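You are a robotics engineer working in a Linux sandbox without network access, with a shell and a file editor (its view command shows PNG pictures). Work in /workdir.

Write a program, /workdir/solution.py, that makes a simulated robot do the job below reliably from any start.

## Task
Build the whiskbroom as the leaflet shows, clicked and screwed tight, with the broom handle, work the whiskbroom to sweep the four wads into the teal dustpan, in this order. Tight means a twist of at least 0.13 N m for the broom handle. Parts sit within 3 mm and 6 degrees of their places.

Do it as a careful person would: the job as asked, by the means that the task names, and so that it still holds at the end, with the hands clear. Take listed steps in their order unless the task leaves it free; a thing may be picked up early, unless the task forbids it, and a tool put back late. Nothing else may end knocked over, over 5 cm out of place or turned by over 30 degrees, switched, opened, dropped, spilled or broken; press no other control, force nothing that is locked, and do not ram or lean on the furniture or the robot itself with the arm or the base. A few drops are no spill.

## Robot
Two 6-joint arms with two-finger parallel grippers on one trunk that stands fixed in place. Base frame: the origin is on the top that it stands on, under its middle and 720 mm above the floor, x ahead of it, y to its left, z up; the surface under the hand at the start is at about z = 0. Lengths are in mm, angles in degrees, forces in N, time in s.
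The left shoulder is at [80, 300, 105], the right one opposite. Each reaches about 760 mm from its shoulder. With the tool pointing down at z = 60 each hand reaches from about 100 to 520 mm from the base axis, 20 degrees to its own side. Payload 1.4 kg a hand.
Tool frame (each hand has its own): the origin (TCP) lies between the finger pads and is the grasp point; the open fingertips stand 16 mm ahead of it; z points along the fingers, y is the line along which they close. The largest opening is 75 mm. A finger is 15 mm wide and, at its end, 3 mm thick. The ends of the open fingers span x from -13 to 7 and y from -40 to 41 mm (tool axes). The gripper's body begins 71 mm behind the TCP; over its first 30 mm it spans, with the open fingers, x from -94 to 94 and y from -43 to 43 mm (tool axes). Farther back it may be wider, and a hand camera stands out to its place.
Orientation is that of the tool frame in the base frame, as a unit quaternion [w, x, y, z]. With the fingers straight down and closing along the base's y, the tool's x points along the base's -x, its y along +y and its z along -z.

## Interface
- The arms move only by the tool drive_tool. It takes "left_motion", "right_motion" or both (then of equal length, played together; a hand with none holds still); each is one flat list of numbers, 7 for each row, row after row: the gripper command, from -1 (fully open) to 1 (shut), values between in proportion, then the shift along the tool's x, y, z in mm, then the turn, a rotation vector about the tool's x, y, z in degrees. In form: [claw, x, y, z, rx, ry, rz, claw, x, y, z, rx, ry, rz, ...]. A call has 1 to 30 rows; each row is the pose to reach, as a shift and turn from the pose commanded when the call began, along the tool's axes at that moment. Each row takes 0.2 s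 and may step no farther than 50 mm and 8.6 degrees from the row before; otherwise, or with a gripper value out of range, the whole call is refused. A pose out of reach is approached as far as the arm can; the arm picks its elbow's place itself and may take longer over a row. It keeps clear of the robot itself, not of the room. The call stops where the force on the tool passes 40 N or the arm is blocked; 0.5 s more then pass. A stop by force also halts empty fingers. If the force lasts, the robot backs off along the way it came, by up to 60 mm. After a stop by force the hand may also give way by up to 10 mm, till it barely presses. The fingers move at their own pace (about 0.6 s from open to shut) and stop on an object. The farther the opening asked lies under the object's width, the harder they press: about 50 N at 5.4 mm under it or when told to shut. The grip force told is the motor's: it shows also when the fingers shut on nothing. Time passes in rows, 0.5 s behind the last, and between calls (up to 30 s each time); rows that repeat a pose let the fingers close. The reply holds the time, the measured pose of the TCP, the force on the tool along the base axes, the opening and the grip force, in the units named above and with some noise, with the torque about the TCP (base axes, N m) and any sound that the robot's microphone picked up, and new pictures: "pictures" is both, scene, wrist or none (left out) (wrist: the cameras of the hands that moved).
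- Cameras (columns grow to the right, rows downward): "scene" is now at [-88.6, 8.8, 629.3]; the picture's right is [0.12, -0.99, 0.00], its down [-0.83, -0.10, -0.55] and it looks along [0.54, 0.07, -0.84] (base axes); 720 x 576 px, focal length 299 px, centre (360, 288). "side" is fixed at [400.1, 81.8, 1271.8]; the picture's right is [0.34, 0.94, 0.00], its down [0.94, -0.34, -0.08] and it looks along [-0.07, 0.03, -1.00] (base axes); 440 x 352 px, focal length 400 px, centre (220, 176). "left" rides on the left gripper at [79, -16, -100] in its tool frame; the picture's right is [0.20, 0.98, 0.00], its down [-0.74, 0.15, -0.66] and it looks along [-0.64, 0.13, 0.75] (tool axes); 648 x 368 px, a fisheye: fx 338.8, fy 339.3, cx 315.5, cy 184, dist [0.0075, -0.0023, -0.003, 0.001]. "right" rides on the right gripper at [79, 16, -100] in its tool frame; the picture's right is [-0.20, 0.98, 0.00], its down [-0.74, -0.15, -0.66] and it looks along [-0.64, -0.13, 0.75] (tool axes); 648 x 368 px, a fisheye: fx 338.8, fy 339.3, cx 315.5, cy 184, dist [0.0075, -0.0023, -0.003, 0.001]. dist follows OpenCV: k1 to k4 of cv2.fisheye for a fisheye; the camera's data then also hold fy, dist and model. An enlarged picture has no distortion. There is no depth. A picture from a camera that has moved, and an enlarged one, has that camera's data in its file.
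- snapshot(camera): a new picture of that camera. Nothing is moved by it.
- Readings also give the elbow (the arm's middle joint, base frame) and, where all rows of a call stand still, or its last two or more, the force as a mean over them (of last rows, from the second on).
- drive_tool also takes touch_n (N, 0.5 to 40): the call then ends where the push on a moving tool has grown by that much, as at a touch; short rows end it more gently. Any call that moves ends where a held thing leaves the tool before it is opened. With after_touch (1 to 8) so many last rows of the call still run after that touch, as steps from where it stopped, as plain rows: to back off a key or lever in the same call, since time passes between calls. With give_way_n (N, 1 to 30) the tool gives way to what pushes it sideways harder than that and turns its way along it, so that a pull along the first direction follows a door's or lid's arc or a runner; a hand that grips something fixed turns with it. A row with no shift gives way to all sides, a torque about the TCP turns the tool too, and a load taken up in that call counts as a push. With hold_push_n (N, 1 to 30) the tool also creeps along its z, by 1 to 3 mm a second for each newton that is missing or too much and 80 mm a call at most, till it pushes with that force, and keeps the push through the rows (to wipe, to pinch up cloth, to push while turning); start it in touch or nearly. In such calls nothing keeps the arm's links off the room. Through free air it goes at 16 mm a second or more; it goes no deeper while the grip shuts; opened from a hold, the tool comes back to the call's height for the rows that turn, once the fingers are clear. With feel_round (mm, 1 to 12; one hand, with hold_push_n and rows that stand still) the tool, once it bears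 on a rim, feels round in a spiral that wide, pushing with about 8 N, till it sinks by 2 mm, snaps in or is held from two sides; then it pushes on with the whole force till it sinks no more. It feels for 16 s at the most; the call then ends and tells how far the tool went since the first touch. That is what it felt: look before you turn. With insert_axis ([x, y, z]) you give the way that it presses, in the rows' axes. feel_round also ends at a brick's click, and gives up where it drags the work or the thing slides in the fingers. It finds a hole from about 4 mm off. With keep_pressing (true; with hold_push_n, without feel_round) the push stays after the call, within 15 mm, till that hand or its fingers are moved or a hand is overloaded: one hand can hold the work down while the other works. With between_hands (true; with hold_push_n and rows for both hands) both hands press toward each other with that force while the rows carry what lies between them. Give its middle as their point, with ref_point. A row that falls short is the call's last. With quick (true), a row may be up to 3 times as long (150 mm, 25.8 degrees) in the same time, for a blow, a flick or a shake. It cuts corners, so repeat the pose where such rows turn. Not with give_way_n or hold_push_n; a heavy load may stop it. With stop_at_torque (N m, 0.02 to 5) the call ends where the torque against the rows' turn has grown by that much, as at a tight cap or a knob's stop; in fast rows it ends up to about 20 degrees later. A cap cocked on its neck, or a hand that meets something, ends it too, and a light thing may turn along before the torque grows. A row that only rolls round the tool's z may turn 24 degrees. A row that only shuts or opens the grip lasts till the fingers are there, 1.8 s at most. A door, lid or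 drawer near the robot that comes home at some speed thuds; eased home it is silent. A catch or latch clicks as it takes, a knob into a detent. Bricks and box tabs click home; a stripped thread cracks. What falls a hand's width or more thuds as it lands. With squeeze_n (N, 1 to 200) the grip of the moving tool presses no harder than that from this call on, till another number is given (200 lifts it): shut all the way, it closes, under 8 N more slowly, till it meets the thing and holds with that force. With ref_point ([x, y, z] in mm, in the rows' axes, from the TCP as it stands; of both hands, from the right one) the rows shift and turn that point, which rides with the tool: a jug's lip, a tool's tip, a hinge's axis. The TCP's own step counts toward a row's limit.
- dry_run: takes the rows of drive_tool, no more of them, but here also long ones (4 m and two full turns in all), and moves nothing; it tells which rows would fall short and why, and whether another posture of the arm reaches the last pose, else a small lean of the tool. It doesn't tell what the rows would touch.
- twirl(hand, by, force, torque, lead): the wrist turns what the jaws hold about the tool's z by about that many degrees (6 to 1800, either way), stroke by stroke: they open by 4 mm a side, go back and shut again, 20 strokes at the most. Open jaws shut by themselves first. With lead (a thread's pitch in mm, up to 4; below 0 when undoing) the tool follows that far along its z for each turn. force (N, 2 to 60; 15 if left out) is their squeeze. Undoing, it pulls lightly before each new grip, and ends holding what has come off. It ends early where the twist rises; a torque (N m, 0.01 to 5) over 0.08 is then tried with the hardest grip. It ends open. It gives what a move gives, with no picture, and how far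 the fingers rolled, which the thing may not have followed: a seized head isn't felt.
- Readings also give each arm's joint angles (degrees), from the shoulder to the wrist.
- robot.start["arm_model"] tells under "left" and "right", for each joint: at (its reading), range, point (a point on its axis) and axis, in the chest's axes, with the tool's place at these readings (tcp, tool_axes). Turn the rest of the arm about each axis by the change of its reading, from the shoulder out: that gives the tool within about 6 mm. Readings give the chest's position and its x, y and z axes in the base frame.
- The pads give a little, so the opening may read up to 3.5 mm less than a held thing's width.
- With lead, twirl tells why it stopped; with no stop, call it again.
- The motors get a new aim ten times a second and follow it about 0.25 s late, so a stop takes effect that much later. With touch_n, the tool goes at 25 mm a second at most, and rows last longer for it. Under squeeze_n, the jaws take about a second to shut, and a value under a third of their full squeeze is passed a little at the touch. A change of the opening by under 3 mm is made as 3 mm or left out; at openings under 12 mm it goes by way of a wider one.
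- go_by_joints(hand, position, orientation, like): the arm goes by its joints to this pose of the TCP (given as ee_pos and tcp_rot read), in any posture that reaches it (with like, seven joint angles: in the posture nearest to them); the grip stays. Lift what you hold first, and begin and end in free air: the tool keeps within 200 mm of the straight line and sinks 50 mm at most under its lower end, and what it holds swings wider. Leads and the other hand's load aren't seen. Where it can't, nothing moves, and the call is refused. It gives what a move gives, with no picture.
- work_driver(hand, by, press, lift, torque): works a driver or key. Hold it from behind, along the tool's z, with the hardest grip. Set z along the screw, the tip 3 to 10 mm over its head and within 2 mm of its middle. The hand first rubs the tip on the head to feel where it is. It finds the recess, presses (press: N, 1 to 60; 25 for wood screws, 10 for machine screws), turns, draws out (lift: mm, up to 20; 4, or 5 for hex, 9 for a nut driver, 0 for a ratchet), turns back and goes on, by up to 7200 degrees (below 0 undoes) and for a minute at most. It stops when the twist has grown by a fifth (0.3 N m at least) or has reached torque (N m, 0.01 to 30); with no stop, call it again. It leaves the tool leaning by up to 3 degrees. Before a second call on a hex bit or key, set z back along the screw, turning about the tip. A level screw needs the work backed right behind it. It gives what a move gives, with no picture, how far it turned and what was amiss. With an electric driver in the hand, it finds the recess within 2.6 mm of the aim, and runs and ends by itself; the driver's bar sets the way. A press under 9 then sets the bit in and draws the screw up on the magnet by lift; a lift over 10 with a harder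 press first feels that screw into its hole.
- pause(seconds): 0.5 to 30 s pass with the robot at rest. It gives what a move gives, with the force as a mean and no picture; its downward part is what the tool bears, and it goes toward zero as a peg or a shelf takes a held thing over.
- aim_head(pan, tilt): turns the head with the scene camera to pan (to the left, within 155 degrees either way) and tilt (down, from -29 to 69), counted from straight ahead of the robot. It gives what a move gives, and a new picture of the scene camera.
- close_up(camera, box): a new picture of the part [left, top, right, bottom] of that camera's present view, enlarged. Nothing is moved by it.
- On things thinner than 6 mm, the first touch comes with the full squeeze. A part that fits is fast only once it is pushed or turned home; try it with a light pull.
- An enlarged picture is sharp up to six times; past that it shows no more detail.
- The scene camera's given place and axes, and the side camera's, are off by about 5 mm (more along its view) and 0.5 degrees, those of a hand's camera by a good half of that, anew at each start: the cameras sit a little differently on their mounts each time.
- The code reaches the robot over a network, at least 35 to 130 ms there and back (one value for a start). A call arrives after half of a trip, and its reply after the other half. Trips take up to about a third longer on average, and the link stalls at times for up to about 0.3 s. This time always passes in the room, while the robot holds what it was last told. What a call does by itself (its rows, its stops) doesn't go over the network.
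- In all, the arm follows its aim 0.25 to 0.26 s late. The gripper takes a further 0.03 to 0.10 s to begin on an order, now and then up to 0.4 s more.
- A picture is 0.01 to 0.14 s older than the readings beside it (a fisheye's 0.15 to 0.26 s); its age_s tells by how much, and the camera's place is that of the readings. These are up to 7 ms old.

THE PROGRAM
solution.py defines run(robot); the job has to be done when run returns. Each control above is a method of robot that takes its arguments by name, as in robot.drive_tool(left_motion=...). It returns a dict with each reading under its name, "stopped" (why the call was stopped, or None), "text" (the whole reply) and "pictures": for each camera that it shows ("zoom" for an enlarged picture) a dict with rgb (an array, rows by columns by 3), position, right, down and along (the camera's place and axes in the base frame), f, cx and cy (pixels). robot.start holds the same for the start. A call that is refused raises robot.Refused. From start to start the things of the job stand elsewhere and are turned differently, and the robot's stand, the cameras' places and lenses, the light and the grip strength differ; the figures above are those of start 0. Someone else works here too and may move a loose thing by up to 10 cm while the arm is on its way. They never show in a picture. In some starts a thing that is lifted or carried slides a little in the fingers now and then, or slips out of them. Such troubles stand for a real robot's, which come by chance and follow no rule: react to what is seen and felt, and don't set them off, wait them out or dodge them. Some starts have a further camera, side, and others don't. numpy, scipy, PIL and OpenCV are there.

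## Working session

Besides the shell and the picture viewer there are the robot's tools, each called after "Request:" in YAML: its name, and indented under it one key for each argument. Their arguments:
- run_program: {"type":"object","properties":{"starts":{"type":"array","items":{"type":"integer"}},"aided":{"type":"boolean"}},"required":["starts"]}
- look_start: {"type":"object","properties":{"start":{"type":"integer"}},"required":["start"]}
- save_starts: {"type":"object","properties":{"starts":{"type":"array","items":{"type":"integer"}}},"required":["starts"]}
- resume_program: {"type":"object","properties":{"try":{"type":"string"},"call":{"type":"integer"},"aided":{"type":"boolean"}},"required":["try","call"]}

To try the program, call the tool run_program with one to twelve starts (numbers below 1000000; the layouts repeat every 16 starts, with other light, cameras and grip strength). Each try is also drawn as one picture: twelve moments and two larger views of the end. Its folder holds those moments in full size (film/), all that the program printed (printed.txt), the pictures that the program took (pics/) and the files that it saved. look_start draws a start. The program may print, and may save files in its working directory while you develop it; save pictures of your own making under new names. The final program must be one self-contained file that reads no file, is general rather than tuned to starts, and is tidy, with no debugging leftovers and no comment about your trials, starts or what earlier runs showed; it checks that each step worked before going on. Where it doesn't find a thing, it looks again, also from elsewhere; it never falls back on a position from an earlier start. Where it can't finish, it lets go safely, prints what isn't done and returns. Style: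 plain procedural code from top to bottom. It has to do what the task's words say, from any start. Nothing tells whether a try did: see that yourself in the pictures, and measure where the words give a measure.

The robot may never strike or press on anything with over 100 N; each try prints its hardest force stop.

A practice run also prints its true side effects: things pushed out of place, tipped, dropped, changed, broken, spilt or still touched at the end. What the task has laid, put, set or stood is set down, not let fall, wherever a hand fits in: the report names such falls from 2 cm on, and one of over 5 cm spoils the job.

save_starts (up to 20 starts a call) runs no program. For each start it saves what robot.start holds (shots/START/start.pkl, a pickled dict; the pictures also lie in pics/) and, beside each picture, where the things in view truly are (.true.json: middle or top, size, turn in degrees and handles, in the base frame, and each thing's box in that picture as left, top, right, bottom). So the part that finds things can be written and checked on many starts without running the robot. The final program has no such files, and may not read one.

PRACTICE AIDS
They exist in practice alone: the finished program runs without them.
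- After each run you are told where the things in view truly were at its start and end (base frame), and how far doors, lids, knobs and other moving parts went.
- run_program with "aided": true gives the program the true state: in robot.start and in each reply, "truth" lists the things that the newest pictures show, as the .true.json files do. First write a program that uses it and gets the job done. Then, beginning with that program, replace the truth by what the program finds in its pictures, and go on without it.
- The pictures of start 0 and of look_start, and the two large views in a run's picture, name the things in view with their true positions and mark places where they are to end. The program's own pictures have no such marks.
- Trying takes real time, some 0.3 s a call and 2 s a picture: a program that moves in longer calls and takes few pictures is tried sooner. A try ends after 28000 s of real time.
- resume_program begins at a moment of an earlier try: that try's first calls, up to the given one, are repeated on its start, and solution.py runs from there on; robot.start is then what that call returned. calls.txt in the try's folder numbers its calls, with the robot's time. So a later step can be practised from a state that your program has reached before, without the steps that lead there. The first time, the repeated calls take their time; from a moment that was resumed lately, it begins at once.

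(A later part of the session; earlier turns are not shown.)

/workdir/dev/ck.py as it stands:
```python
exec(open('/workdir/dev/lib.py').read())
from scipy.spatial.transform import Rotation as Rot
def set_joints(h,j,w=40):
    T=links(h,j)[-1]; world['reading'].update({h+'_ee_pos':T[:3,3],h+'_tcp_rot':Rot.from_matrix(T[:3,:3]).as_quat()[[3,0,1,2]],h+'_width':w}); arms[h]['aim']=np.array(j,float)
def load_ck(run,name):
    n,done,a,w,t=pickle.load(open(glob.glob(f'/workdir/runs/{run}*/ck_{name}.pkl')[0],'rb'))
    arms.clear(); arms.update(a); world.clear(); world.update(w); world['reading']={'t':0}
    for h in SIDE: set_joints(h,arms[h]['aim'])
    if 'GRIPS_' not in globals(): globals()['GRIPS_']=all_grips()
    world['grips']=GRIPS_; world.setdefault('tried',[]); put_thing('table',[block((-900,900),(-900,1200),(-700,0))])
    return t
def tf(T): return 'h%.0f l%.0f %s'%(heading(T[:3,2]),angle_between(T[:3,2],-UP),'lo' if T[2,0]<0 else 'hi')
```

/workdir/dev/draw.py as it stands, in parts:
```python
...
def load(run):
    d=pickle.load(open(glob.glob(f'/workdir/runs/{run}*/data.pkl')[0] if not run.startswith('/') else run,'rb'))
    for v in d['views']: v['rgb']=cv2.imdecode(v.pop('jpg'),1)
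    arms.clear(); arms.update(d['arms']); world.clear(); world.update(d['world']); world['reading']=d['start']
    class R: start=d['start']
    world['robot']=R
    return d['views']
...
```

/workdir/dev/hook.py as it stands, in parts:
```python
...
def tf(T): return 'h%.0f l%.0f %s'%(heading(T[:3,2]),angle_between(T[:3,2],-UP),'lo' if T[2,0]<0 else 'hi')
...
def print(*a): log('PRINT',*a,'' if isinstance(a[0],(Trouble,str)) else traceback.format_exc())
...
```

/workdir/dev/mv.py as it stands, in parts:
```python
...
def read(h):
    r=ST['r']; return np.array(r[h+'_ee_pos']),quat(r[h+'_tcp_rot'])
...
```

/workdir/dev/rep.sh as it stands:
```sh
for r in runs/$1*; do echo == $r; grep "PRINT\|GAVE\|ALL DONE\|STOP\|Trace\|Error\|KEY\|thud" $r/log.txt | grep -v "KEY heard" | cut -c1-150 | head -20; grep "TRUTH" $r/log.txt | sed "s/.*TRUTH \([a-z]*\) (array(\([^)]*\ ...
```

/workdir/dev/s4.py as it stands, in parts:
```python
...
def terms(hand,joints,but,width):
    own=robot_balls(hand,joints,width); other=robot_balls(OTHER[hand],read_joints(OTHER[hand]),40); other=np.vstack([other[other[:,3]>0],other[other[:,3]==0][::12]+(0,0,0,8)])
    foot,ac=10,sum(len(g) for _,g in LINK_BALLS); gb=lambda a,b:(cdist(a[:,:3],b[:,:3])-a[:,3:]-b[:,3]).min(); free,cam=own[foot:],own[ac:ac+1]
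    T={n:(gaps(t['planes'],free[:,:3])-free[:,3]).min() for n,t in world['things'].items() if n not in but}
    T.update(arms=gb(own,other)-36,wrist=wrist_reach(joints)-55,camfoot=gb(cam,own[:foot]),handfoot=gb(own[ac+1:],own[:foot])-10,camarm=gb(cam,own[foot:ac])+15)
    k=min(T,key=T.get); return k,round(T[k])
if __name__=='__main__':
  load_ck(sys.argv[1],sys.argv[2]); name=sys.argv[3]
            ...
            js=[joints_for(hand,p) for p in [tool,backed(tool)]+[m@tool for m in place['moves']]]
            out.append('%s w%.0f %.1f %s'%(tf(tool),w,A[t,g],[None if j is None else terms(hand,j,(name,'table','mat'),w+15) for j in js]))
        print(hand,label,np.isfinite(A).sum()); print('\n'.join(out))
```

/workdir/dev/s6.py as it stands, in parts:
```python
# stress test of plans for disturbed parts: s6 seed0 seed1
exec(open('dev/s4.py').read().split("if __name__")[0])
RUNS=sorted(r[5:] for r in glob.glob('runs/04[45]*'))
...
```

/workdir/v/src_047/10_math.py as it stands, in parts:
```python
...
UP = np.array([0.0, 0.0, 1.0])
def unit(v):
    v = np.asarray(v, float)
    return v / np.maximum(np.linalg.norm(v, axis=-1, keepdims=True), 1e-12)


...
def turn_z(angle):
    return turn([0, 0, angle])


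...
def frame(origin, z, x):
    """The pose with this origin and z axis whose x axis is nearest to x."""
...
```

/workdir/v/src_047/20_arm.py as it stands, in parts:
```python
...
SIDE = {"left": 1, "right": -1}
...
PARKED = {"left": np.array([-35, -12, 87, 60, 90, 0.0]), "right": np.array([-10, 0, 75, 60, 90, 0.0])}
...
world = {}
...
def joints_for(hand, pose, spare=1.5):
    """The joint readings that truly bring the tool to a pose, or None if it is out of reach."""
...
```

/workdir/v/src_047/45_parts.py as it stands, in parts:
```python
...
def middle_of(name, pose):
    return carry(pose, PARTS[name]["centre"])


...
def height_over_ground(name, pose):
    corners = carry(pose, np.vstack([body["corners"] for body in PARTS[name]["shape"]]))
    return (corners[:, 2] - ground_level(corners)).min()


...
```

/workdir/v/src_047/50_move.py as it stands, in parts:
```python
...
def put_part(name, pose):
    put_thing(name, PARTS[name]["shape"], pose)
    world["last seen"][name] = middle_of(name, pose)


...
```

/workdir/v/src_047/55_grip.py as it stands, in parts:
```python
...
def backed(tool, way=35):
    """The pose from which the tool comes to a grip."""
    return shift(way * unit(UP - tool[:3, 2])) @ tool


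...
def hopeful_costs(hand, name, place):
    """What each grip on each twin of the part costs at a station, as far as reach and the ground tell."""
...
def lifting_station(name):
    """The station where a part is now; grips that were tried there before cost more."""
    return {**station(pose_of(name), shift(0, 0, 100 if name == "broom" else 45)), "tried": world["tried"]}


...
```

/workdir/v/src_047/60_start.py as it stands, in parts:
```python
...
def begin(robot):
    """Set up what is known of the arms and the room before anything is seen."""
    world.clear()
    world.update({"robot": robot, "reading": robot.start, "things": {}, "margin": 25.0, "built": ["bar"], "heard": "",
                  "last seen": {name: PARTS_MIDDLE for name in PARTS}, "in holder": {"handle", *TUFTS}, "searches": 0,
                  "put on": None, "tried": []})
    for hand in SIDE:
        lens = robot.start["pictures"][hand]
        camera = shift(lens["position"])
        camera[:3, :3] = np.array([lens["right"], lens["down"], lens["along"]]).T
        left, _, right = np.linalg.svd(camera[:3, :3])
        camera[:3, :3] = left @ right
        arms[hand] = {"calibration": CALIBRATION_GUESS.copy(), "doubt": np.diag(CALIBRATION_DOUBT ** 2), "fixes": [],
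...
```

Request:
run_program:
  starts: [262,275,278,280,281,282,283,285]
  aided: true

```text
start 262: the program ran to its end; ended at 1636 s after 834 calls; force stops 0; side effects: none; picture: runs/049_start262/film.png
truly, at the start (base frame, mm): bristle bar middle [402.0, 38.0, 95.0], turned -89.0 degrees; broom collar middle [236.0, -156.0, 15.0], turned -89.0 degrees; grip sleeve middle [340.0, -225.0, 33.0], turned -168.0 degrees; bristle tuft middle [357.0, 312.0, 58.0], turned -89.0 degrees; bristle tuft middle [358.0, 252.0, 58.0], turned -89.0 degrees; bristle tuft middle [359.0, 192.0, 58.0], turned -89.0 degrees; bristle tuft middle [247.0, 310.0, 58.0], turned -89.0 degrees; bristle tuft middle [248.0, 250.0, 58.0], turned -89.0 degrees; bristle tuft middle [249.0, 190.0, 58.0], turned -89.0 degrees; broom shoulder middle [235.0, -283.0, 15.0], turned -169.0 degrees; broom handle middle [311.0, -154.0, 67.0], turned -89.0 degrees; hanging cap middle [406.0, -138.0, 22.0], turned -139.0 degrees; teal dustpan middle [531.0, 523.0, 32.0], turned -165.0 degrees; orange tissue wad middle [338.0, 445.0, 13.0], turned 174.0 degrees; red tissue wad middle [247.0, 420.0, 13.0], turned 9.0 degrees; whiskbroom leaflet middle [601.0, -188.0, 133.0], turned -91.0 degrees
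truly, at the end (base frame, mm): bristle bar middle [222.0, -32.0, 24.0], turned -29.0 degrees; broom collar middle [254.0, 26.0, 23.0], turned -28.0 degrees; grip sleeve middle [297.0, 104.0, 22.0], turned -26.0 degrees; bristle tuft middle [151.0, -28.0, 25.0], turned -29.0 degrees; bristle tuft middle [173.0, -40.0, 25.0], turned -29.0 degrees; bristle tuft middle [196.0, -52.0, 25.0], turned -29.0 degrees; bristle tuft middle [263.0, -89.0, 25.0], turned -29.0 degrees; bristle tuft middle [240.0, -77.0, 25.0], turned -29.0 degrees; bristle tuft middle [218.0, -65.0, 25.0], turned -29.0 degrees; broom shoulder middle [243.0, 7.0, 24.0], turned 151.0 degrees; broom handle middle [284.0, 81.0, 22.0], turned 151.0 degrees; hanging cap middle [315.0, 137.0, 21.0], turned -29.0 degrees; teal dustpan middle [531.0, 523.0, 32.0], turned -165.0 degrees; green tissue wad middle [482.0, 532.0, 15.0], turned 136.0 degrees; purple tissue wad middle [469.0, 574.0, 18.0], turned 104.0 degrees; red tissue wad middle [500.0, 462.0, 17.0], turned -64.0 degrees

start 275: the program ran to its end; ended at 1342 s after 664 calls; force stops 0; side effects: none; picture: runs/049_start275/film.png
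truly, at the start (base frame, mm): bristle bar middle [432.0, 39.0, 95.0], turned -91.0 degrees; broom collar middle [286.0, -171.0, 15.0], turned -57.0 degrees; grip sleeve middle [365.0, -240.0, 33.0], turned 150.0 degrees; bristle tuft middle [397.0, 314.0, 58.0], turned -91.0 degrees; bristle tuft middle [396.0, 254.0, 58.0], turned -91.0 degrees; bristle tuft middle [395.0, 194.0, 58.0], turned -91.0 degrees; bristle tuft middle [288.0, 317.0, 58.0], turned -91.0 degrees; bristle tuft middle [286.0, 257.0, 58.0], turned -91.0 degrees; bristle tuft middle [285.0, 197.0, 58.0], turned -91.0 degrees; broom shoulder middle [435.0, -205.0, 23.0], turned 94.0 degrees; broom handle middle [333.0, -149.0, 67.0], turned -91.0 degrees; hanging cap middle [276.0, -287.0, 9.0], turned -160.0 degrees; teal dustpan middle [557.0, 549.0, 32.0], turned 97.0 degrees; orange tissue wad middle [364.0, 452.0, 13.0], turned 167.0 degrees; red tissue wad middle [288.0, 438.0, 13.0], turned 27.0 degrees; green tissue wad middle [295.0, 512.0, 13.0], turned 8.0 degrees
truly, at the end (base frame, mm): bristle bar middle [249.0, -24.0, 24.0], turned -31.0 degrees; broom collar middle [284.0, 32.0, 23.0], turned -32.0 degrees; grip sleeve middle [330.0, 109.0, 22.0], turned 147.0 degrees; bristle tuft middle [179.0, -17.0, 25.0], turned -31.0 degrees; bristle tuft middle [201.0, -30.0, 25.0], turned -31.0 degrees; bristle tuft middle [223.0, -44.0, 25.0], turned -31.0 degrees; bristle tuft middle [288.0, -83.0, 25.0], turned -31.0 degrees; bristle tuft middle [266.0, -70.0, 25.0], turned -31.0 degrees; bristle tuft middle [245.0, -57.0, 25.0], turned -31.0 degrees; broom shoulder middle [272.0, 13.0, 24.0], turned 149.0 degrees; broom handle middle [317.0, 86.0, 23.0], turned 148.0 degrees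; hanging cap middle [350.0, 141.0, 22.0], turned -31.0 degrees; teal dustpan middle [570.0, 498.0, 32.0], turned 175.0 degrees; red tissue wad middle [516.0, 481.0, 17.0], turned 44.0 degrees; orange tissue wad middle [520.0, 444.0, 17.0], turned 86.0 degrees; purple tissue wad middle [527.0, 515.0, 17.0], turned -113.0 degrees

start 278: the program ran to its end; ended at 1377 s after 689 calls; force stops 0; side effects: none; picture: runs/049_start278/film.png
truly, at the start (base frame, mm): bristle bar middle [402.0, 38.0, 95.0], turned -89.0 degrees; broom collar middle [236.0, -156.0, 15.0], turned -89.0 degrees; grip sleeve middle [340.0, -225.0, 33.0], turned -168.0 degrees; bristle tuft middle [357.0, 312.0, 58.0], turned -89.0 degrees; bristle tuft middle [358.0, 252.0, 58.0], turned -89.0 degrees; bristle tuft middle [359.0, 192.0, 58.0], turned -89.0 degrees; bristle tuft middle [247.0, 310.0, 58.0], turned -89.0 degrees; bristle tuft middle [248.0, 250.0, 58.0], turned -89.0 degrees; bristle tuft middle [249.0, 190.0, 58.0], turned -89.0 degrees; broom shoulder middle [235.0, -283.0, 15.0], turned -169.0 degrees; broom handle middle [311.0, -154.0, 67.0], turned -89.0 degrees; hanging cap middle [406.0, -138.0, 22.0], turned -139.0 degrees; teal dustpan middle [531.0, 523.0, 32.0], turned -165.0 degrees; orange tissue wad middle [338.0, 445.0, 13.0], turned 174.0 degrees; red tissue wad middle [247.0, 420.0, 13.0], turned 9.0 degrees; whiskbroom leaflet middle [601.0, -188.0, 133.0], turned -91.0 degrees
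truly, at the end (base frame, mm): bristle bar middle [222.0, -33.0, 24.0], turned -29.0 degrees; broom collar middle [255.0, 24.0, 24.0], turned -29.0 degrees; grip sleeve middle [299.0, 103.0, 22.0], turned -26.0 degrees; bristle tuft middle [152.0, -28.0, 25.0], turned -29.0 degrees; bristle tuft middle [174.0, -41.0, 25.0], turned -29.0 degrees; bristle tuft middle [196.0, -53.0, 25.0], turned -29.0 degrees; bristle tuft middle [263.0, -91.0, 25.0], turned -29.0 degrees; bristle tuft middle [241.0, -78.0, 25.0], turned -29.0 degrees; bristle tuft middle [218.0, -66.0, 25.0], turned -29.0 degrees; broom shoulder middle [244.0, 5.0, 24.0], turned 151.0 degrees; broom handle middle [286.0, 80.0, 22.0], turned 150.0 degrees; hanging cap middle [317.0, 135.0, 21.0], turned -29.0 degrees; teal dustpan middle [534.0, 524.0, 32.0], turned -164.0 degrees; green tissue wad middle [482.0, 543.0, 18.0], turned 73.0 degrees; red tissue wad middle [492.0, 486.0, 17.0], turned 18.0 degrees; purple tissue wad middle [470.0, 574.0, 18.0], turned 36.0 degrees

start 280: the program ran to its end; ended at 1358 s after 694 calls; force stops 0; side effects: none; picture: runs/049_start280/film.png
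truly, at the start (base frame, mm): bristle bar middle [465.0, 40.0, 95.0], turned -90.0 degrees; broom collar middle [399.0, -291.0, 6.0], turned 135.0 degrees; grip sleeve middle [278.0, -143.0, 33.0], turned 5.0 degrees; bristle tuft middle [423.0, 318.0, 58.0], turned -90.0 degrees; bristle tuft middle [426.0, 255.0, 58.0], turned -90.0 degrees; bristle tuft middle [425.0, 195.0, 58.0], turned -90.0 degrees; bristle tuft middle [315.0, 315.0, 58.0], turned -90.0 degrees; bristle tuft middle [315.0, 256.0, 58.0], turned -90.0 degrees; bristle tuft middle [315.0, 196.0, 58.0], turned -90.0 degrees; broom shoulder middle [478.0, -187.0, 23.0], turned -93.0 degrees; broom handle middle [370.0, -149.0, 67.0], turned -90.0 degrees; hanging cap middle [342.0, -198.0, 22.0], turned 12.0 degrees; teal dustpan middle [571.0, 513.0, 32.0], turned 163.0 degrees; orange tissue wad middle [374.0, 447.0, 13.0], turned 157.0 degrees; red tissue wad middle [306.0, 460.0, 13.0], turned -6.0 degrees; purple tissue wad middle [376.0, 509.0, 14.0], turned 10.0 degrees
truly, at the end (base frame, mm): bristle bar middle [286.0, -24.0, 24.0], turned -30.0 degrees; broom collar middle [319.0, 33.0, 24.0], turned 148.0 degrees; grip sleeve middle [364.0, 110.0, 22.0], turned 150.0 degrees; bristle tuft middle [215.0, -19.0, 25.0], turned -30.0 degrees; bristle tuft middle [237.0, -31.0, 25.0], turned -30.0 degrees; bristle tuft middle [259.0, -44.0, 25.0], turned -30.0 degrees; bristle tuft middle [325.0, -83.0, 25.0], turned -30.0 degrees; bristle tuft middle [303.0, -70.0, 25.0], turned -30.0 degrees; bristle tuft middle [281.0, -57.0, 25.0], turned -30.0 degrees; broom shoulder middle [308.0, 14.0, 24.0], turned 150.0 degrees; broom handle middle [351.0, 87.0, 22.0], turned 149.0 degrees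; hanging cap middle [383.0, 143.0, 21.0], turned 150.0 degrees; teal dustpan middle [571.0, 513.0, 32.0], turned 163.0 degrees; green tissue wad middle [510.0, 474.0, 17.0], turned -22.0 degrees; orange tissue wad middle [524.0, 506.0, 17.0], turned 75.0 degrees; purple tissue wad middle [535.0, 539.0, 18.0], turned -27.0 degrees

start 281: the program ran to its end; ended at 1441 s after 712 calls; force stops 0; side effects: none; picture: runs/049_start281/film.png
truly, at the start (base frame, mm): bristle bar middle [415.0, 40.0, 95.0], turned -90.0 degrees; broom collar middle [343.0, -339.0, 6.0], turned 71.0 degrees; grip sleeve middle [294.0, -259.0, 33.0], turned -36.0 degrees; bristle tuft middle [375.0, 315.0, 58.0], turned -90.0 degrees; bristle tuft middle [375.0, 255.0, 58.0], turned -90.0 degrees; bristle tuft middle [375.0, 195.0, 58.0], turned -90.0 degrees; bristle tuft middle [265.0, 315.0, 58.0], turned -90.0 degrees; bristle tuft middle [265.0, 255.0, 58.0], turned -90.0 degrees; bristle tuft middle [265.0, 195.0, 58.0], turned -90.0 degrees; broom shoulder middle [400.0, -173.0, 47.0], turned -90.0 degrees; broom handle middle [320.0, -150.0, 67.0], turned -90.0 degrees; hanging cap middle [474.0, -138.0, 12.0], turned -96.0 degrees; teal dustpan middle [518.0, 479.0, 32.0], turned 178.0 degrees; orange tissue wad middle [316.0, 443.0, 13.0], turned 171.0 degrees; small yellow t-shirt middle [606.0, 229.0, 32.0], its own corners (two of the hem, then the upper outer ends) [[527.0, 225.0, 1.0], [599.0, 233.0, 1.0], [655.0, 131.0, 1.0], [551.0, 306.0, 1.0]], the middle of its top edge [690.0, 206.0, 5.0], 21% lying open; red tissue wad middle [233.0, 428.0, 13.0], turned 6.0 degrees
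truly, at the end (base frame, mm): bristle bar middle [233.0, -27.0, 24.0], turned -30.0 degrees; broom collar middle [266.0, 31.0, 23.0], turned 150.0 degrees; grip sleeve middle [311.0, 108.0, 22.0], turned -31.0 degrees; bristle tuft middle [162.0, -21.0, 25.0], turned -30.0 degrees; bristle tuft middle [184.0, -34.0, 25.0], turned -30.0 degrees; bristle tuft middle [206.0, -47.0, 25.0], turned -30.0 degrees; bristle tuft middle [273.0, -85.0, 25.0], turned -30.0 degrees; bristle tuft middle [251.0, -72.0, 25.0], turned -30.0 degrees; bristle tuft middle [229.0, -59.0, 25.0], turned -30.0 degrees; broom shoulder middle [255.0, 11.0, 24.0], turned -30.0 degrees; broom handle middle [298.0, 85.0, 23.0], turned 149.0 degrees; hanging cap middle [330.0, 142.0, 21.0], turned 150.0 degrees; teal dustpan middle [518.0, 479.0, 32.0], turned 178.0 degrees; green tissue wad middle [475.0, 514.0, 17.0], turned 8.0 degrees; red tissue wad middle [474.0, 457.0, 17.0], turned -83.0 degrees; purple tissue wad middle [478.0, 547.0, 18.0], turned 88.0 degrees

start 282: the program ran to its end; ended at 726 s after 346 calls; force stops 0; side effects: none; picture: runs/049_start282/film.png
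truly, at the start (base frame, mm): bristle bar middle [408.0, 56.0, 95.0], turned -89.0 degrees; broom collar middle [390.0, -324.0, 6.0], turned -37.0 degrees; grip sleeve middle [465.0, -206.0, 12.0], turned 91.0 degrees; bristle tuft middle [365.0, 331.0, 58.0], turned -89.0 degrees; bristle tuft middle [366.0, 271.0, 58.0], turned -89.0 degrees; bristle tuft middle [366.0, 211.0, 58.0], turned -89.0 degrees; bristle tuft middle [255.0, 330.0, 58.0], turned -89.0 degrees; bristle tuft middle [256.0, 270.0, 58.0], turned -89.0 degrees; bristle tuft middle [256.0, 210.0, 58.0], turned -89.0 degrees; broom shoulder middle [251.0, -133.0, 23.0], turned -96.0 degrees; broom handle middle [315.0, -135.0, 67.0], turned -89.0 degrees; hanging cap middle [338.0, -350.0, 13.0], turned -75.0 degrees; teal dustpan middle [518.0, 510.0, 32.0], turned 166.0 degrees; orange tissue wad middle [327.0, 423.0, 13.0], turned 163.0 degrees; small yellow t-shirt middle [606.0, 229.0, 32.0], its own corners (two of the hem, then the upper outer ends) [[527.0, 225.0, 1.0], [599.0, 233.0, 1.0], [655.0, 131.0, 1.0], [551.0, 306.0, 1.0]], the middle of its top edge [690.0, 206.0, 5.0], 21% lying open; red tissue wad middle [235.0, 442.0, 13.0], turned -29.0 degrees
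truly, at the end (base frame, mm): bristle bar middle [408.0, 57.0, 95.0], turned -89.0 degrees; broom collar middle [390.0, -324.0, 6.0], turned -37.0 degrees; grip sleeve middle [465.0, -206.0, 12.0], turned 91.0 degrees; bristle tuft middle [365.0, 331.0, 58.0], turned -89.0 degrees; bristle tuft middle [366.0, 271.0, 58.0], turned -89.0 degrees; bristle tuft middle [367.0, 211.0, 58.0], turned -89.0 degrees; bristle tuft middle [255.0, 330.0, 58.0], turned -89.0 degrees; bristle tuft middle [456.0, 109.0, 13.0], turned 135.0 degrees; bristle tuft middle [408.0, 44.0, 65.0], turned -90.0 degrees; broom shoulder middle [251.0, -133.0, 23.0], turned -96.0 degrees; broom handle middle [315.0, -135.0, 67.0], turned -89.0 degrees; hanging cap middle [338.0, -350.0, 13.0], turned -75.0 degrees; teal dustpan middle [518.0, 510.0, 32.0], turned 166.0 degrees; purple tissue wad middle [329.0, 522.0, 14.0], turned 6.0 degrees; orange tissue wad middle [327.0, 423.0, 13.0], turned 163.0 degrees; green tissue wad middle [237.0, 514.0, 13.0], turned 6.0 degrees

start 283: the program ran to its end; ended at 1379 s after 713 calls; force stops 0; side effects: none; picture: runs/049_start283/film.png
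truly, at the start (base frame, mm): bristle bar middle [448.0, -8.0, 95.0], turned -93.0 degrees; broom collar middle [275.0, -251.0, 15.0], turned 21.0 degrees; grip sleeve middle [422.0, -350.0, 24.0], turned -143.0 degrees; bristle tuft middle [421.0, 269.0, 58.0], turned -93.0 degrees; bristle tuft middle [419.0, 209.0, 58.0], turned -93.0 degrees; bristle tuft middle [416.0, 149.0, 58.0], turned -93.0 degrees; bristle tuft middle [312.0, 274.0, 58.0], turned -93.0 degrees; bristle tuft middle [309.0, 214.0, 58.0], turned -93.0 degrees; bristle tuft middle [306.0, 155.0, 58.0], turned -93.0 degrees; broom shoulder middle [437.0, -206.0, 23.0], turned -121.0 degrees; broom handle middle [344.0, -193.0, 67.0], turned -93.0 degrees; hanging cap middle [332.0, -313.0, 18.0], turned 48.0 degrees; teal dustpan middle [577.0, 426.0, 32.0], turned -177.0 degrees; orange tissue wad middle [377.0, 406.0, 13.0], turned 156.0 degrees; red tissue wad middle [290.0, 414.0, 13.0], turned 9.0 degrees; purple tissue wad middle [374.0, 475.0, 14.0], turned -18.0 degrees
truly, at the end (base frame, mm): bristle bar middle [263.0, -65.0, 24.0], turned -33.0 degrees; broom collar middle [299.0, -10.0, 23.0], turned 147.0 degrees; grip sleeve middle [348.0, 65.0, 22.0], turned -33.0 degrees; bristle tuft middle [193.0, -56.0, 24.0], turned -33.0 degrees; bristle tuft middle [214.0, -70.0, 24.0], turned -33.0 degrees; bristle tuft middle [235.0, -84.0, 24.0], turned -33.0 degrees; bristle tuft middle [299.0, -126.0, 24.0], turned -33.0 degrees; bristle tuft middle [278.0, -112.0, 24.0], turned -33.0 degrees; bristle tuft middle [257.0, -98.0, 24.0], turned -33.0 degrees; broom shoulder middle [287.0, -29.0, 24.0], turned 147.0 degrees; broom handle middle [334.0, 43.0, 23.0], turned 146.0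 degrees; hanging cap middle [369.0, 96.0, 23.0], turned 147.0 degrees; teal dustpan middle [577.0, 426.0, 32.0], turned -177.0 degrees; whiskbroom leaflet middle [642.0, -260.0, 133.0], turned -86.0 degrees; purple tissue wad middle [526.0, 497.0, 18.0], turned 91.0 degrees; green tissue wad middle [527.0, 467.0, 17.0], turned 14.0 degrees

start 285: the program ran to its end; ended at 1496 s after 749 calls; force stops 0; side effects: none; picture: runs/049_start285/film.png
truly, at the start (base frame, mm): bristle bar middle [465.0, -10.0, 95.0], turned -90.0 degrees; broom collar middle [346.0, -377.0, 6.0], turned 123.0 degrees; grip sleeve middle [429.0, -397.0, 24.0], turned -169.0 degrees; bristle tuft middle [425.0, 264.0, 58.0], turned -90.0 degrees; bristle tuft middle [425.0, 205.0, 58.0], turned -90.0 degrees; bristle tuft middle [425.0, 145.0, 58.0], turned -90.0 degrees; bristle tuft middle [315.0, 265.0, 58.0], turned -90.0 degrees; bristle tuft middle [315.0, 205.0, 58.0], turned -90.0 degrees; bristle tuft middle [315.0, 145.0, 58.0], turned -90.0 degrees; broom shoulder middle [441.0, -255.0, 23.0], turned -84.0 degrees; broom handle middle [370.0, -200.0, 67.0], turned -90.0 degrees; hanging cap middle [284.0, -343.0, 13.0], turned 120.0 degrees; teal dustpan middle [527.0, 507.0, 32.0], turned -85.0 degrees; orange tissue wad middle [376.0, 391.0, 13.0], turned 151.0 degrees; red tissue wad middle [296.0, 389.0, 13.0], turned 11.0 degrees; purple tissue wad middle [363.0, 477.0, 14.0], turned -3.0 degrees
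truly, at the end (base frame, mm): bristle bar middle [281.0, -74.0, 24.0], turned -30.0 degrees; broom collar middle [314.0, -18.0, 23.0], turned 145.0 degrees; grip sleeve middle [359.0, 60.0, 22.0], turned -30.0 degrees; bristle tuft middle [210.0, -68.0, 25.0], turned -30.0 degrees; bristle tuft middle [232.0, -81.0, 25.0], turned -30.0 degrees; bristle tuft middle [254.0, -94.0, 25.0], turned -30.0 degrees; bristle tuft middle [320.0, -133.0, 25.0], turned -30.0 degrees; bristle tuft middle [298.0, -120.0, 25.0], turned -30.0 degrees; bristle tuft middle [276.0, -107.0, 25.0], turned -30.0 degrees; broom shoulder middle [303.0, -36.0, 24.0], turned 150.0 degrees; broom handle middle [346.0, 38.0, 22.0], turned 149.0 degrees; hanging cap middle [378.0, 93.0, 21.0], turned -30.0 degrees; teal dustpan middle [558.0, 464.0, 32.0], turned -180.0 degrees; whiskbroom leaflet middle [624.0, -237.0, 133.0], turned -87.0 degrees; green tissue wad middle [508.0, 486.0, 17.0], turned 11.0 degrees; orange tissue wad middle [515.0, 439.0, 17.0], turned 92.0 degrees
```

```bash
cd /workdir; bash dev/rep.sh 049; cut -c1-230 runs/049_start282/log.txt | head -90
```

```text
== runs/049_start262
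[347 t=624 cpu=80] PRINT the shoulder did not go on 
[410 t=728 cpu=91] PRINT the shoulder did not go on 
[831 t=1628 cpu=170] ALL DONE
cap[ 1., 1., 288.] y0.0 t0; ([31.+25.j, 47.+54.j, 47.-65.j, 45.-18.j]), array([0., 0., 0., 0.]), array([139., 482.]), -166))
== runs/049_start275
[661 t=1333 cpu=149] ALL DONE
cap[ 0., -1., 288.] y-2.0 t0; ([46.+60.j, 51.+24.j, 45.-12.j, 45.-46.j]), array([0., 0., 0., 0.]), array([124., 463.]), 176))
== runs/049_start278
[686 t=1369 cpu=155] ALL DONE
cap[ 1., -0., 288.] y1.0 t0; ([16.+27.j, 51.+26.j, 47.-66.j, 45.-30.j]), array([0., 0., 0., 0.]), array([144., 483.]), -165))
== runs/049_start280
[610 t=1175 cpu=140] KEY stops so far 1
[610 t=1175 cpu=140] KEY stopped in row 8 (right hand) the arm was blocked (hand on something outside); the commanded pose is now the measured one
[610 t=1175 cpu=140] STOP stopped in row 8 (right hand): the arm was blocked (hand on something outside); the commanded pose is now the  [array([39., 
[610 t=1175 cpu=140] PRINT the right arm did not get through: stopped in row 8 (right hand): the arm was blocked (hand on something outside); the comm
[691 t=1350 cpu=159] ALL DONE
cap[ 0., 0., 288.] y181.0 t0; ([45.+22.j, 47.-49.j, 41.-12.j, 48.+57.j]), array([0., 0., 0., 0.]), array([102., 474.]), 163))
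== runs/049_start281
[709 t=1433 cpu=203] ALL DONE
cap[ 0., 1., 288.] y179.0 t0; ([42.+65.j, 45.+24.j, 42.-66.j, 44.-32.j]), array([0., 0., 0., 0.]), array([102., 438.]), 178))
== runs/049_start282
[110 t=225 cpu=51] KEY stopped in row 25 (right hand) the held thing left the tool; the commanded pose is now the measured one
[110 t=225 cpu=51] HEARD thud
[110 t=225 cpu=51] STOP stopped in row 25 (right hand): the held thing left the tool; the commanded pose is now the measured one [array([ 28.,  16.,  
[110 t=225 cpu=51] PRINT the right arm did not get through: stopped in row 25 (right hand): the held thing left the tool; the commanded pose is now th
[128 t=257 cpu=61] PRINT neither hand found a way to take the tuft 2 
[143 t=286 cpu=71] PRINT neither hand found a way to take the tuft 2 
[158 t=315 cpu=78] PRINT neither hand found a way to take the tuft 2 
[173 t=345 cpu=86] PRINT neither hand found a way to take the tuft 2 
[189 t=377 cpu=96] PRINT neither hand found a way to take the tuft 2 
[205 t=411 cpu=105] PRINT neither hand found a way to take the tuft 2 
[221 t=442 cpu=116] PRINT neither hand found a way to take the tuft 2 
[238 t=478 cpu=125] PRINT neither hand found a way to take the tuft 2 
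[254 t=516 cpu=138] PRINT neither hand found a way to take the tuft 2 
[270 t=551 cpu=149] PRINT neither hand found a way to take the tuft 2 
[286 t=590 cpu=158] PRINT neither hand found a way to take the tuft 2 
[302 t=630 cpu=168] PRINT neither hand found a way to take the tuft 2 
[344 t=723 cpu=201] PRINT neither hand found a way to take the tuft 2 
[344 t=723 cpu=201] GAVE UP giving up after fourteen attempts
== runs/049_start283
[710 t=1371 cpu=157] ALL DONE
cap[ 0.9, 1.1, 288. ] y180.0 t0; ([46.+63.j, 48.+26.j, 47.-72.j, 48.-40.j]), array([0., 0., 0., 0.]), array([107., 438.]), -175))
== runs/049_start285
[746 t=1487 cpu=177] ALL DONE
cap[ 1., 0., 288.] y0.0 t0; ([44.+27.j, 21.-10.j, 39.-49.j, 50.-20.j]), array([0., 0., 0., 0.]), array([ 93., 474.]), -180))
[54 t=98 cpu=17] best_pose collar (array([ -72.2, -408.1,   14.5]), 'tilt', 90, 'yaw', 90, np.float64(0.44))
[54 t=98 cpu=19] best_pose collar (array([ -21.9, -380.7,    0. ]), 'tilt', 0, 'yaw', 51, np.float64(0.72))
[54 t=98 cpu=20] best_pose collar (array([ -21.9, -380.7,    0. ]), 'tilt', 0, 'yaw', 32, np.float64(0.73))
[54 t=98 cpu=21] best_pose collar (array([ -21.9, -380.7,    0. ]), 'tilt', 0, 'yaw', 10, np.float64(0.73))
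[54 t=98 cpu=27] best_pose cap (array([ -20.5, -380.3,    1. ]), 'tilt', 5, 'yaw', 178, np.float64(0.54))
[54 t=98 cpu=35] best_pose cap (array([ -74.5, -405.6,    0. ]), 'tilt', 0, 'yaw', -171, np.float64(0.65))
[54 t=98 cpu=36] best_pose shoulder (array([ 152.2, -257.9,   -8.5]), 'tilt', 41, 'yaw', 178, np.float64(0.23))
[54 t=98 cpu=37] best_pose shoulder (array([ 152.3, -263.1,  -11.5]), 'tilt', 39, 'yaw', -175, np.float64(0.25))
[54 t=98 cpu=38] best_pose shoulder (array([ 138.4, -278.5,    1.5]), 'tilt', 38, 'yaw', -3, np.float64(0.24))
[54 t=98 cpu=39] best_pose shoulder (array([-121.9, -191.7,   27.5]), 'tilt', 94, 'yaw', -5, np.float64(0.62))
[54 t=98 cpu=41] best_pose sleeve (array([  77. , -262.8,    9.1]), 'tilt', 82, 'yaw', 178, np.float64(0.49))
[54 t=98 cpu=42] best_pose sleeve (array([  30.3, -263.1,   13.6]), 'tilt', 91, 'yaw', 125, np.float64(0.68))
[54 t=98 cpu=43] best_pose sleeve (array([  77. , -262.9,   12.6]), 'tilt', 89, 'yaw', 115, np.float64(0.65))
[55 t=127 cpu=43] CHECKPOINT ready 321 MB 09:49
[56 t=129 cpu=43] plan_move left tuft 1 ('h0 l39 lo', np.float64(24.4), array([  0., -13.,  35.]), np.True_)
[56 t=129 cpu=43] plan_move left tuft 1 ('h0 l39 lo', np.float64(24.4), array([  0., -13.,  35.]), np.True_)
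[62 t=138 cpu=43] settle 1 [ 0.3 -0.1 -1.3] [-0.1 -0.   0.1]
[63 t=139 cpu=43] take left tuft 1 [23.5, 75.0]
[72 t=153 cpu=46] check_hold [ 2.   0.1 -0.1  0.1 -0.8 -0.5] at [  2.  -12.8 126.3] share 0.79 [0.75, 0.8]
[76 t=163 cpu=46] settle 3 [-0.2 -0.2  0.2] [-0.   0.1 -0. ]
[78 t=163 cpu=47] check_hold [ 0.6  0.1 -0.4  0.   0.3 -0.3] at [ -0.1 -12.9 116.6] share 0.78 [0.72, 0.85]
[81 t=166 cpu=47] check_hold [-1.1 -0.1 -0.1  0.   0.6 -0.6] at [ -2.5 -11.5 100.9] share 0.76 [0.82, 0.83]
[84 t=173 cpu=47] settle 2 [-0.2  0.1  0.2] [-0.1 -0.1 -0.2]
[86 t=173 cpu=48] check_hold [ 0.4  0.  -0.1 -0.   0.4 -0.1] at [  0.6 -13.  115.3] share 0.78 [0.69, 0.84]
[89 t=176 cpu=50] check_hold [ 0.4  0.1  0.2 -0.  -0.1 -0.4] at [ -0.  -12.6  94.4] share 0.72 [0.9, 0.84]
[96 t=191 cpu=50] settle 1 [-0.  -1.3  1.4] [-0.3  0.  -0.3]
[97 t=194 cpu=50] KEY heard snap
[97 t=194 cpu=50] HEARD snap
[97 t=194 cpu=50] push left True
[99 t=196 cpu=50] CHECKPOINT tuft 1 402 MB 09:51
[99 t=196 cpu=50] plan_move left tuft 2 ('h0 l33 lo', np.float64(24.4), array([  0., -38.,  35.]), np.True_)
[100 t=201 cpu=51] plan_move left tuft 2 ('h0 l33 lo', np.float64(24.4), array([  0., -38.,  35.]), np.True_)
[101 t=205 cpu=51] plan_move right tuft 2 ('h90 l60 lo', np.float64(18.0), array([  0., -38.,  35.]), np.True_)
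[101 t=205 cpu=51] plan_move right tuft 2 ('h90 l60 lo', np.float64(18.0), array([  0., -38.,  35.]), np.True_)
[107 t=215 cpu=51] settle 1 [-0.   0.  -0.1] [-0.4  0.2 -0.2]
[108 t=216 cpu=51] take right tuft 2 [0.0, 16.8]
[110 t=225 cpu=51] KEY stopped in row 25 (right hand) the held thing left the tool; the commanded pose is now the measured one
[110 t=225 cpu=51] HEARD thud
[110 t=225 cpu=51] STOP stopped in row 25 (right hand): the held thing left the tool; the commanded pose is now the measured one [array([ 28.,  16.,  76.,  44.,  41., -43.])]
[110 t=225 cpu=51] PRINT the right arm did not get through: stopped in row 25 (right hand): the held thing left the tool; the commanded pose is now the measured one 
[111 t=226 cpu=51] get_clear left None
[112 t=227 cpu=51] get_clear right None
[127 t=247 cpu=56] best_pose tuft 2 (array([14.5, 22.9, 10.3]), 'tilt', 90, 'yaw', 136, np.float64(0.53))
[127 t=247 cpu=57] best_pose tuft 2 (array([59. , 60.3, 16.6]), 'tilt', 75, 'yaw', -37, np.float64(0.44))
[127 t=247 cpu=59] best_pose tuft 2 (array([57.2, 60.2, 11.4]), 'tilt', 74, 'yaw', -39, np.float64(0.44))
[127 t=247 cpu=60] best_pose tuft 2 (array([14.5, 23.3,  9.8]), 'tilt', 90, 'yaw', 131, np.float64(0.52))
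[127 t=247 cpu=60] search tuft 2 
[128 t=257 cpu=61] PRINT neither hand found a way to take the tuft 2 
[129 t=259 cpu=61] get_clear left None
[130 t=260 cpu=61] get_clear right None
[142 t=276 cpu=65] best_pose tuft 2 (array([152.3, 126. ,  -0.2]), 'tilt', 23, 'yaw', 20, np.float64(0.23))
[142 t=276 cpu=66] best_pose tuft 2 (array([135.9, 143.9,   9.6]), 'tilt', 59, 'yaw', -13, np.float64(0.21))
[142 t=276 cpu=68] best_pose tuft 2 (array([14.4, 18.4, 16.6]), 'tilt', 94, 'yaw', -162, np.float64(0.67))
[142 t=276 cpu=69] best_pose tuft 2 (array([152.9, 104.9,   7.6]), 'tilt', 34, 'yaw', -180, np.float64(0.26))
[142 t=276 cpu=69] search tuft 2 
[143 t=286 cpu=71] PRINT neither hand found a way to take the tuft 2 
[144 t=288 cpu=71] get_clear left None
[145 t=289 cpu=71] get_clear right None
[157 t=304 cpu=75] best_pose tuft 2 (array([63.7, 67.5,  8.6]), 'tilt', 82, 'yaw', -162, np.float64(0.6))
[157 t=304 cpu=76] best_pose tuft 2 (array([161.4, 106.7,   6.8]), 'tilt', 88, 'yaw', 83, np.float64(0.25))
[157 t=304 cpu=76] search tuft 2 
[158 t=315 cpu=78] PRINT neither hand found a way to take the tuft 2 
[159 t=316 cpu=78] get_clear left None
[160 t=318 cpu=78] get_clear right None
[172 t=335 cpu=82] best_pose tuft 2 (array([155.4, 152.8,   6.4]), 'tilt', 87, 'yaw', 45, np.float64(0.24))
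[172 t=335 cpu=83] best_pose tuft 2 (array([15. , 18. , 15.7]), 'tilt', 92, 'yaw', 163, np.float64(0.66))
[172 t=335 cpu=84] best_pose tuft 2 (array([161.1, 111.2,   6.1]), 'tilt', 88, 'yaw', 97, np.float64(0.23))
[172 t=335 cpu=85] best_pose tuft 2 (array([155. , 149.2,   6.1]), 'tilt', 88, 'yaw', -5, np.float64(0.24))
[172 t=335 cpu=85] search tuft 2 
[173 t=345 cpu=86] PRINT neither hand found a way to take the tuft 2 
[174 t=346 cpu=86] get_clear left None
[175 t=348 cpu=86] get_clear right None
[188 t=365 cpu=91] best_pose tuft 2 (array([60.6, 64. , 12.6]), 'tilt', 80, 'yaw', -48, np.float64(0.53))
[188 t=365 cpu=93] best_pose tuft 2 (array([58.2, 62.1, 14.5]), 'tilt', 65, 'yaw', -62, np.float64(0.5))
[188 t=365 cpu=94] best_pose tuft 2 (array([173.3,  82.9,  11.6]), 'tilt', 78, 'yaw', -156, np.float64(0.22))
[188 t=365 cpu=95] best_pose tuft 2 (array([149. , 117.6,   9. ]), 'tilt', 83, 'yaw', 109, np.float64(0.28))
[188 t=365 cpu=95] search tuft 2 
[189 t=377 cpu=96] PRINT neither hand found a way to take the tuft 2 
[190 t=378 cpu=96] get_clear left None
[191 t=380 cpu=96] get_clear right None
[203 t=395 cpu=101] best_pose tuft 2 (array([14.9, 18. , 15.4]), 'tilt', 93, 'yaw', -176, np.float64(0.6))
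[203 t=395 cpu=102] best_pose tuft 2 (array([186.1,  71.6,   7.8]), 'tilt', 89, 'yaw', 103, np.float64(0.24))
[203 t=395 cpu=103] best_pose tuft 2 (array([58.8, 66.8, 12.2]), 'tilt', 90, 'yaw', -34, np.float64(0.16))
[203 t=395 cpu=104] best_pose tuft 2 (array([ 114.4, -164.8,   50.8]), 'tilt', 48, 'yaw', 22, np.float64(-0.2))
[203 t=395 cpu=104] search tuft 2 
[205 t=411 cpu=105] PRINT neither hand found a way to take the tuft 2 
[206 t=413 cpu=105] get_clear left None
[207 t=414 cpu=106] get_clear right None
[220 t=432 cpu=110] best_pose tuft 2 (array([143.9, 126.8,  19.7]), 'tilt', 50, 'yaw', 50, np.float64(0.11))
[220 t=432 cpu=111] best_pose tuft 2 (array([151. , 119.3,  23.8]), 'tilt', 47, 'yaw', 22, np.float64(0.1))
```

```bash
cd /workdir; cat dev/sv.py; cat dev/lib.py; sed -n 90,120p runs/049_start282/log.txt | cut -c1-200; sed -n '/\[59[0-9] /,/\[62[0-9] /p' runs/049_start280/log.txt | cut -c1-250; python dev/sv.py 049_start282 113 127 0.5 3
```

```text
# sv RUN first-call last-call [scale] [cols] [raw]: views with overlays
exec(open('dev/lib.py').read())
V=load(sys.argv[1]); a,b=int(sys.argv[2]),int(sys.argv[3]); ims=[]
for v in V:
    if a<=v['n']<=b and (v['f']>480 or 'wide' in sys.argv):
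        im=v['rgb'].copy()
        if 'raw' not in sys.argv:
            for n,p in v['things'].items():
                if n in PARTS: draw_part(im,v,n,p,(0,255,0))
            if 'held' in v: draw_part(im,v,*v['held'])
        cv2.putText(im,f"{v['n']} {v['hand']} {v.get('tag','')}",(5,25),0,.8,(255,255,0),2); ims.append(im)
sheet(ims,int(sys.argv[5]) if len(sys.argv)>5 else 3,'a',float(sys.argv[4]) if len(sys.argv)>4 else .6); print(len(ims))
import sys,pickle,glob,json,time,os
import numpy as np
np.set_printoptions(precision=2,suppress=True,linewidth=170)
for _f in sorted(glob.glob('/workdir/src/*.py')): exec(compile(open(_f).read(),_f,'exec'))
exec(open('/workdir/dev/draw.py').read())
[220 t=432 cpu=111] best_pose tuft 2 (array([151. , 119.3,  23.8]), 'tilt', 47, 'yaw', 22, np.float64(0.1))
[220 t=432 cpu=113] best_pose tuft 2 (array([14.8, 17.9, 15.7]), 'tilt', 93, 'yaw', 169, np.float64(0.58))
[220 t=432 cpu=114] best_pose tuft 2 (array([147.7, 126.3,   9.3]), 'tilt', 41, 'yaw', -3, np.float64(0.21))
[220 t=432 cpu=114] search tuft 2 
[221 t=442 cpu=116] PRINT neither hand found a way to take the tuft 2 
[222 t=444 cpu=116] get_clear left None
[223 t=445 cpu=116] get_clear right None
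[237 t=468 cpu=121] best_pose tuft 2 (array([61.3, 64.8,  9.3]), 'tilt', 79, 'yaw', -103, np.float64(0.61))
[237 t=468 cpu=123] best_pose tuft 2 (array([138.4, 115.2,  33.7]), 'tilt', 49, 'yaw', 50, np.float64(0.08))
[237 t=468 cpu=123] search tuft 2 
[238 t=478 cpu=125] PRINT neither hand found a way to take the tuft 2 
[240 t=480 cpu=125] get_clear left None
[241 t=482 cpu=125] get_clear right None
[253 t=500 cpu=131] best_pose tuft 2 (array([15. , 18.5, 17. ]), 'tilt', 95, 'yaw', -142, np.float64(0.53))
[253 t=500 cpu=133] best_pose tuft 2 (array([61.9, 67. , 15.2]), 'tilt', 88, 'yaw', -90, np.float64(0.58))
[253 t=500 cpu=134] best_pose tuft 2 (array([14.9, 17.3, 15. ]), 'tilt', 91, 'yaw', -100, np.float64(0.57))
[253 t=500 cpu=136] best_pose tuft 2 (array([14.8, 17.5, 15.1]), 'tilt', 92, 'yaw', -89, np.float64(0.57))
[253 t=500 cpu=136] search tuft 2 
[254 t=516 cpu=138] PRINT neither hand found a way to take the tuft 2 
[255 t=518 cpu=138] get_clear left None
[256 t=519 cpu=139] get_clear right None
[269 t=538 cpu=145] best_pose tuft 2 (array([15.3, 17.8, 16. ]), 'tilt', 93, 'yaw', -76, np.float64(0.58))
[269 t=538 cpu=147] best_pose tuft 2 (array([62.7, 67. , 14.2]), 'tilt', 86, 'yaw', -71, np.float64(0.61))
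[269 t=538 cpu=147] best_pose tuft 2 (array([138. , 132.9,   6.1]), 'tilt', 88, 'yaw', 102, np.float64(0.26))
[269 t=538 cpu=147] search tuft 2 
[270 t=551 cpu=149] PRINT neither hand found a way to take the tuft 2 
[271 t=553 cpu=149] get_clear left None
[272 t=554 cpu=149] get_clear right None
[284 t=577 cpu=156] best_pose tuft 2 (array([14.5, 18.8, 18.5]), 'tilt', 95, 'yaw', -173, np.float64(0.61))
[284 t=577 cpu=157] best_pose tuft 2 (array([ 117.4, -198.2,   -1. ]), 'tilt', 0, 'yaw', 39, np.float64(0.0))
[284 t=577 cpu=157] search tuft 2 
[598 t=1151 cpu=138] check_hold [ 0.4 -0.1  0.5  1.8 -1.8 -0.2] at [  0.2  -1.  296.7] share 0.73 [0.8, 0.77]
[603 t=1162 cpu=138] settle 4 [-0.2  0.1  0.6] [-0.  -0.  -0.1]
[605 t=1162 cpu=140] check_hold [ 0.   0.  -0.5 -0.7  0.4  0.1] at [ -0.6  -0.  285.5] share 0.69 [0.79, 0.72]
[608 t=1170 cpu=140] push right False
[609 t=1173 cpu=140] push right False
[610 t=1175 cpu=140] KEY stops so far 1
[610 t=1175 cpu=140] KEY stopped in row 8 (right hand) the arm was blocked (hand on something outside); the commanded pose is now the measured one
[610 t=1175 cpu=140] HEARD snap
[610 t=1175 cpu=140] STOP stopped in row 8 (right hand): the arm was blocked (hand on something outside); the commanded pose is now the  [array([39.,  6., 99., -4., 88., -3.])]
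[610 t=1175 cpu=140] PRINT the right arm did not get through: stopped in row 8 (right hand): the arm was blocked (hand on something outside); the commanded pose is now the measured one 
[611 t=1176 cpu=140] get_clear left None
[614 t=1181 cpu=140] get_clear right None
[617 t=1190 cpu=141] plan_move right cap ('h40 l55 lo', np.int64(25), array([  2.,   1., 273.]), np.True_)
[624 t=1200 cpu=141] settle 2 [ 0.3  0.5 -1.1] [ 0.  -0.1 -0.1]
3
```

View /workdir/v/a.png

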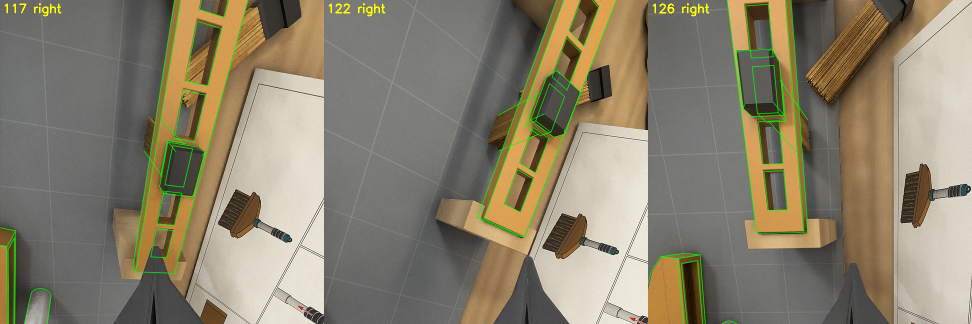

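```bash
cd /workdir; cat > dev/w1.py <<'E'
exec(open('dev/s4.py').read().split("if __name__")[0])
load_ck('049_start282','tuft1'); name='tuft 2'; world['in holder'].discard(name)
V=pickle.load(open('runs/049_start282/data.pkl','rb'))['views']
P=[v['things'].get(name) for v in V]; print(sum(p is not None for p in P))
for h in SIDE: set_joints(h,PARKED[h],40)
d=unit([59-14.5,64-18,-5.5]); 
print({k:t['pose'][:3,3].round() for k,t in world['things'].items() if k in('leaflet','room')}, list(world['things']))
for spin in (0,90):
  pose=frame((14.6,18,16),d,UP)@turn_z(spin); put_part(name,pose); print('spin',spin,middle_of(name,pose).round(),height_over_ground(name,pose).round(1))
  ways=world['grips'][name]
  for hand in SIDE:
    place=lifting_station(name); A=hopeful_costs(hand,name,place); out=[]
    for k in np.argsort(A,axis=None)[:10]:
        t,g=np.unravel_index(k,A.shape)
        if np.isinf(A[t,g]): break
        tool=place['pose']@ways['twins'][t]@ways['tools'][g]; w=ways['widths'][g]
        js=[joints_for(hand,p) for p in [tool,backed(tool)]+[m@tool for m in place['moves']]]
        out.append('%s w%.0f %.1f %s'%(tf(tool),w,A[t,g],[None if j is None else terms(hand,j,(name,'table','mat'),w+15) for j in js]))
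    print(hand,np.isfinite(A).sum()); print('\n'.join(out))
E
python dev/w1.py
```

```text
29
{'room': array([-407.,  -51.,   -4.]), 'leaflet': array([  84., -166.,    0.])} ['table', 'mat', 'posts', "dustpan's space", 'bar', 'holders', 'tuft 2', 'tuft 3', 'tuft 4', 'tuft 5', 'tuft 6', 'handle', 'room', 'furniture', 'wall', "edge's space", "cloth's space", 'leaflet', 'collar', 'cap', 'shoulder', 'sleeve', 'tuft 1']
spin 0 [49. 53. 12.] -1.1
left 76
h46 l4 hi w21 1.9 [('bar', -20), ('bar', -6), ('bar', -5)]
h46 l7 hi w21 2.0 [('tuft 1', -21), ('bar', -5), ('bar', -4)]
h46 l1 hi w21 2.0 [('bar', -18), ('bar', -6), ('bar', -5)]
h46 l10 hi w21 2.0 [('tuft 1', -24), ('tuft 1', -9), ('bar', -6)]
h46 l13 hi w21 2.1 [('bar', -25), ('tuft 1', -14), ('bar', -6)]
h46 l16 hi w21 2.2 [('bar', -25), ('tuft 1', -14), ('tuft 1', -9)]
h46 l16 lo w21 2.3 [('bar', -19), ('bar', -4), ('bar', 2)]
h46 l13 lo w21 2.3 [('tuft 1', -16), ('bar', -1), ('posts', 3)]
h-134 l2 lo w21 2.3 [('bar', -15), ('bar', -6), ('bar', -3)]
h46 l19 lo w21 2.3 [('bar', -22), ('bar', -5), ('bar', 1)]
right 4
h46 l37 lo w21 2.0 [('bar', -16), ('bar', -5), ('bar', -5)]
h46 l34 lo w21 2.4 [('bar', -13), ('bar', -5), ('bar', -5)]
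h46 l31 lo w21 4.2 [('bar', -15), ('bar', -6), ('bar', -5)]
h46 l37 lo w24 5.6 [('bar', -16), ('tuft 1', -3), ("cloth's space", -5)]
spin 90 [49. 53. 12.] -5.2
left 44
h46 l4 hi w18 2.4 [('bar', -16), ('bar', -6), ("cloth's space", -5)]
h46 l7 hi w18 2.5 [('bar', -18), ('bar', -5), ("cloth's space", -4)]
h46 l1 hi w18 2.5 [('bar', -19), ('bar', -6), ("cloth's space", -5)]
h46 l16 lo w18 2.5 [("cloth's space", -24), ("cloth's space", -10), ("cloth's space", -5)]
h46 l10 hi w18 2.5 [('bar', -21), ('bar', -6), ('bar', -5)]
h46 l19 lo w18 2.5 [('bar', -27), ("cloth's space", -9), ("cloth's space", -4)]
h46 l13 lo w18 2.5 [("cloth's space", -25), ("cloth's space", -11), ("cloth's space", -6)]
h46 l22 lo w18 2.6 [('tuft 1', -22), ('tuft 1', -12), ("cloth's space", -4)]
h46 l13 hi w18 2.6 [('bar', -24), ('tuft 1', -7), ('bar', -5)]
h46 l10 lo w18 2.7 [("cloth's space", -27), ("cloth's space", -13), ("cloth's space", -7)]
right 1
h46 l37 lo w18 5.6 [('bar', -16), ('tuft 1', -3), ('bar', -4)]
```

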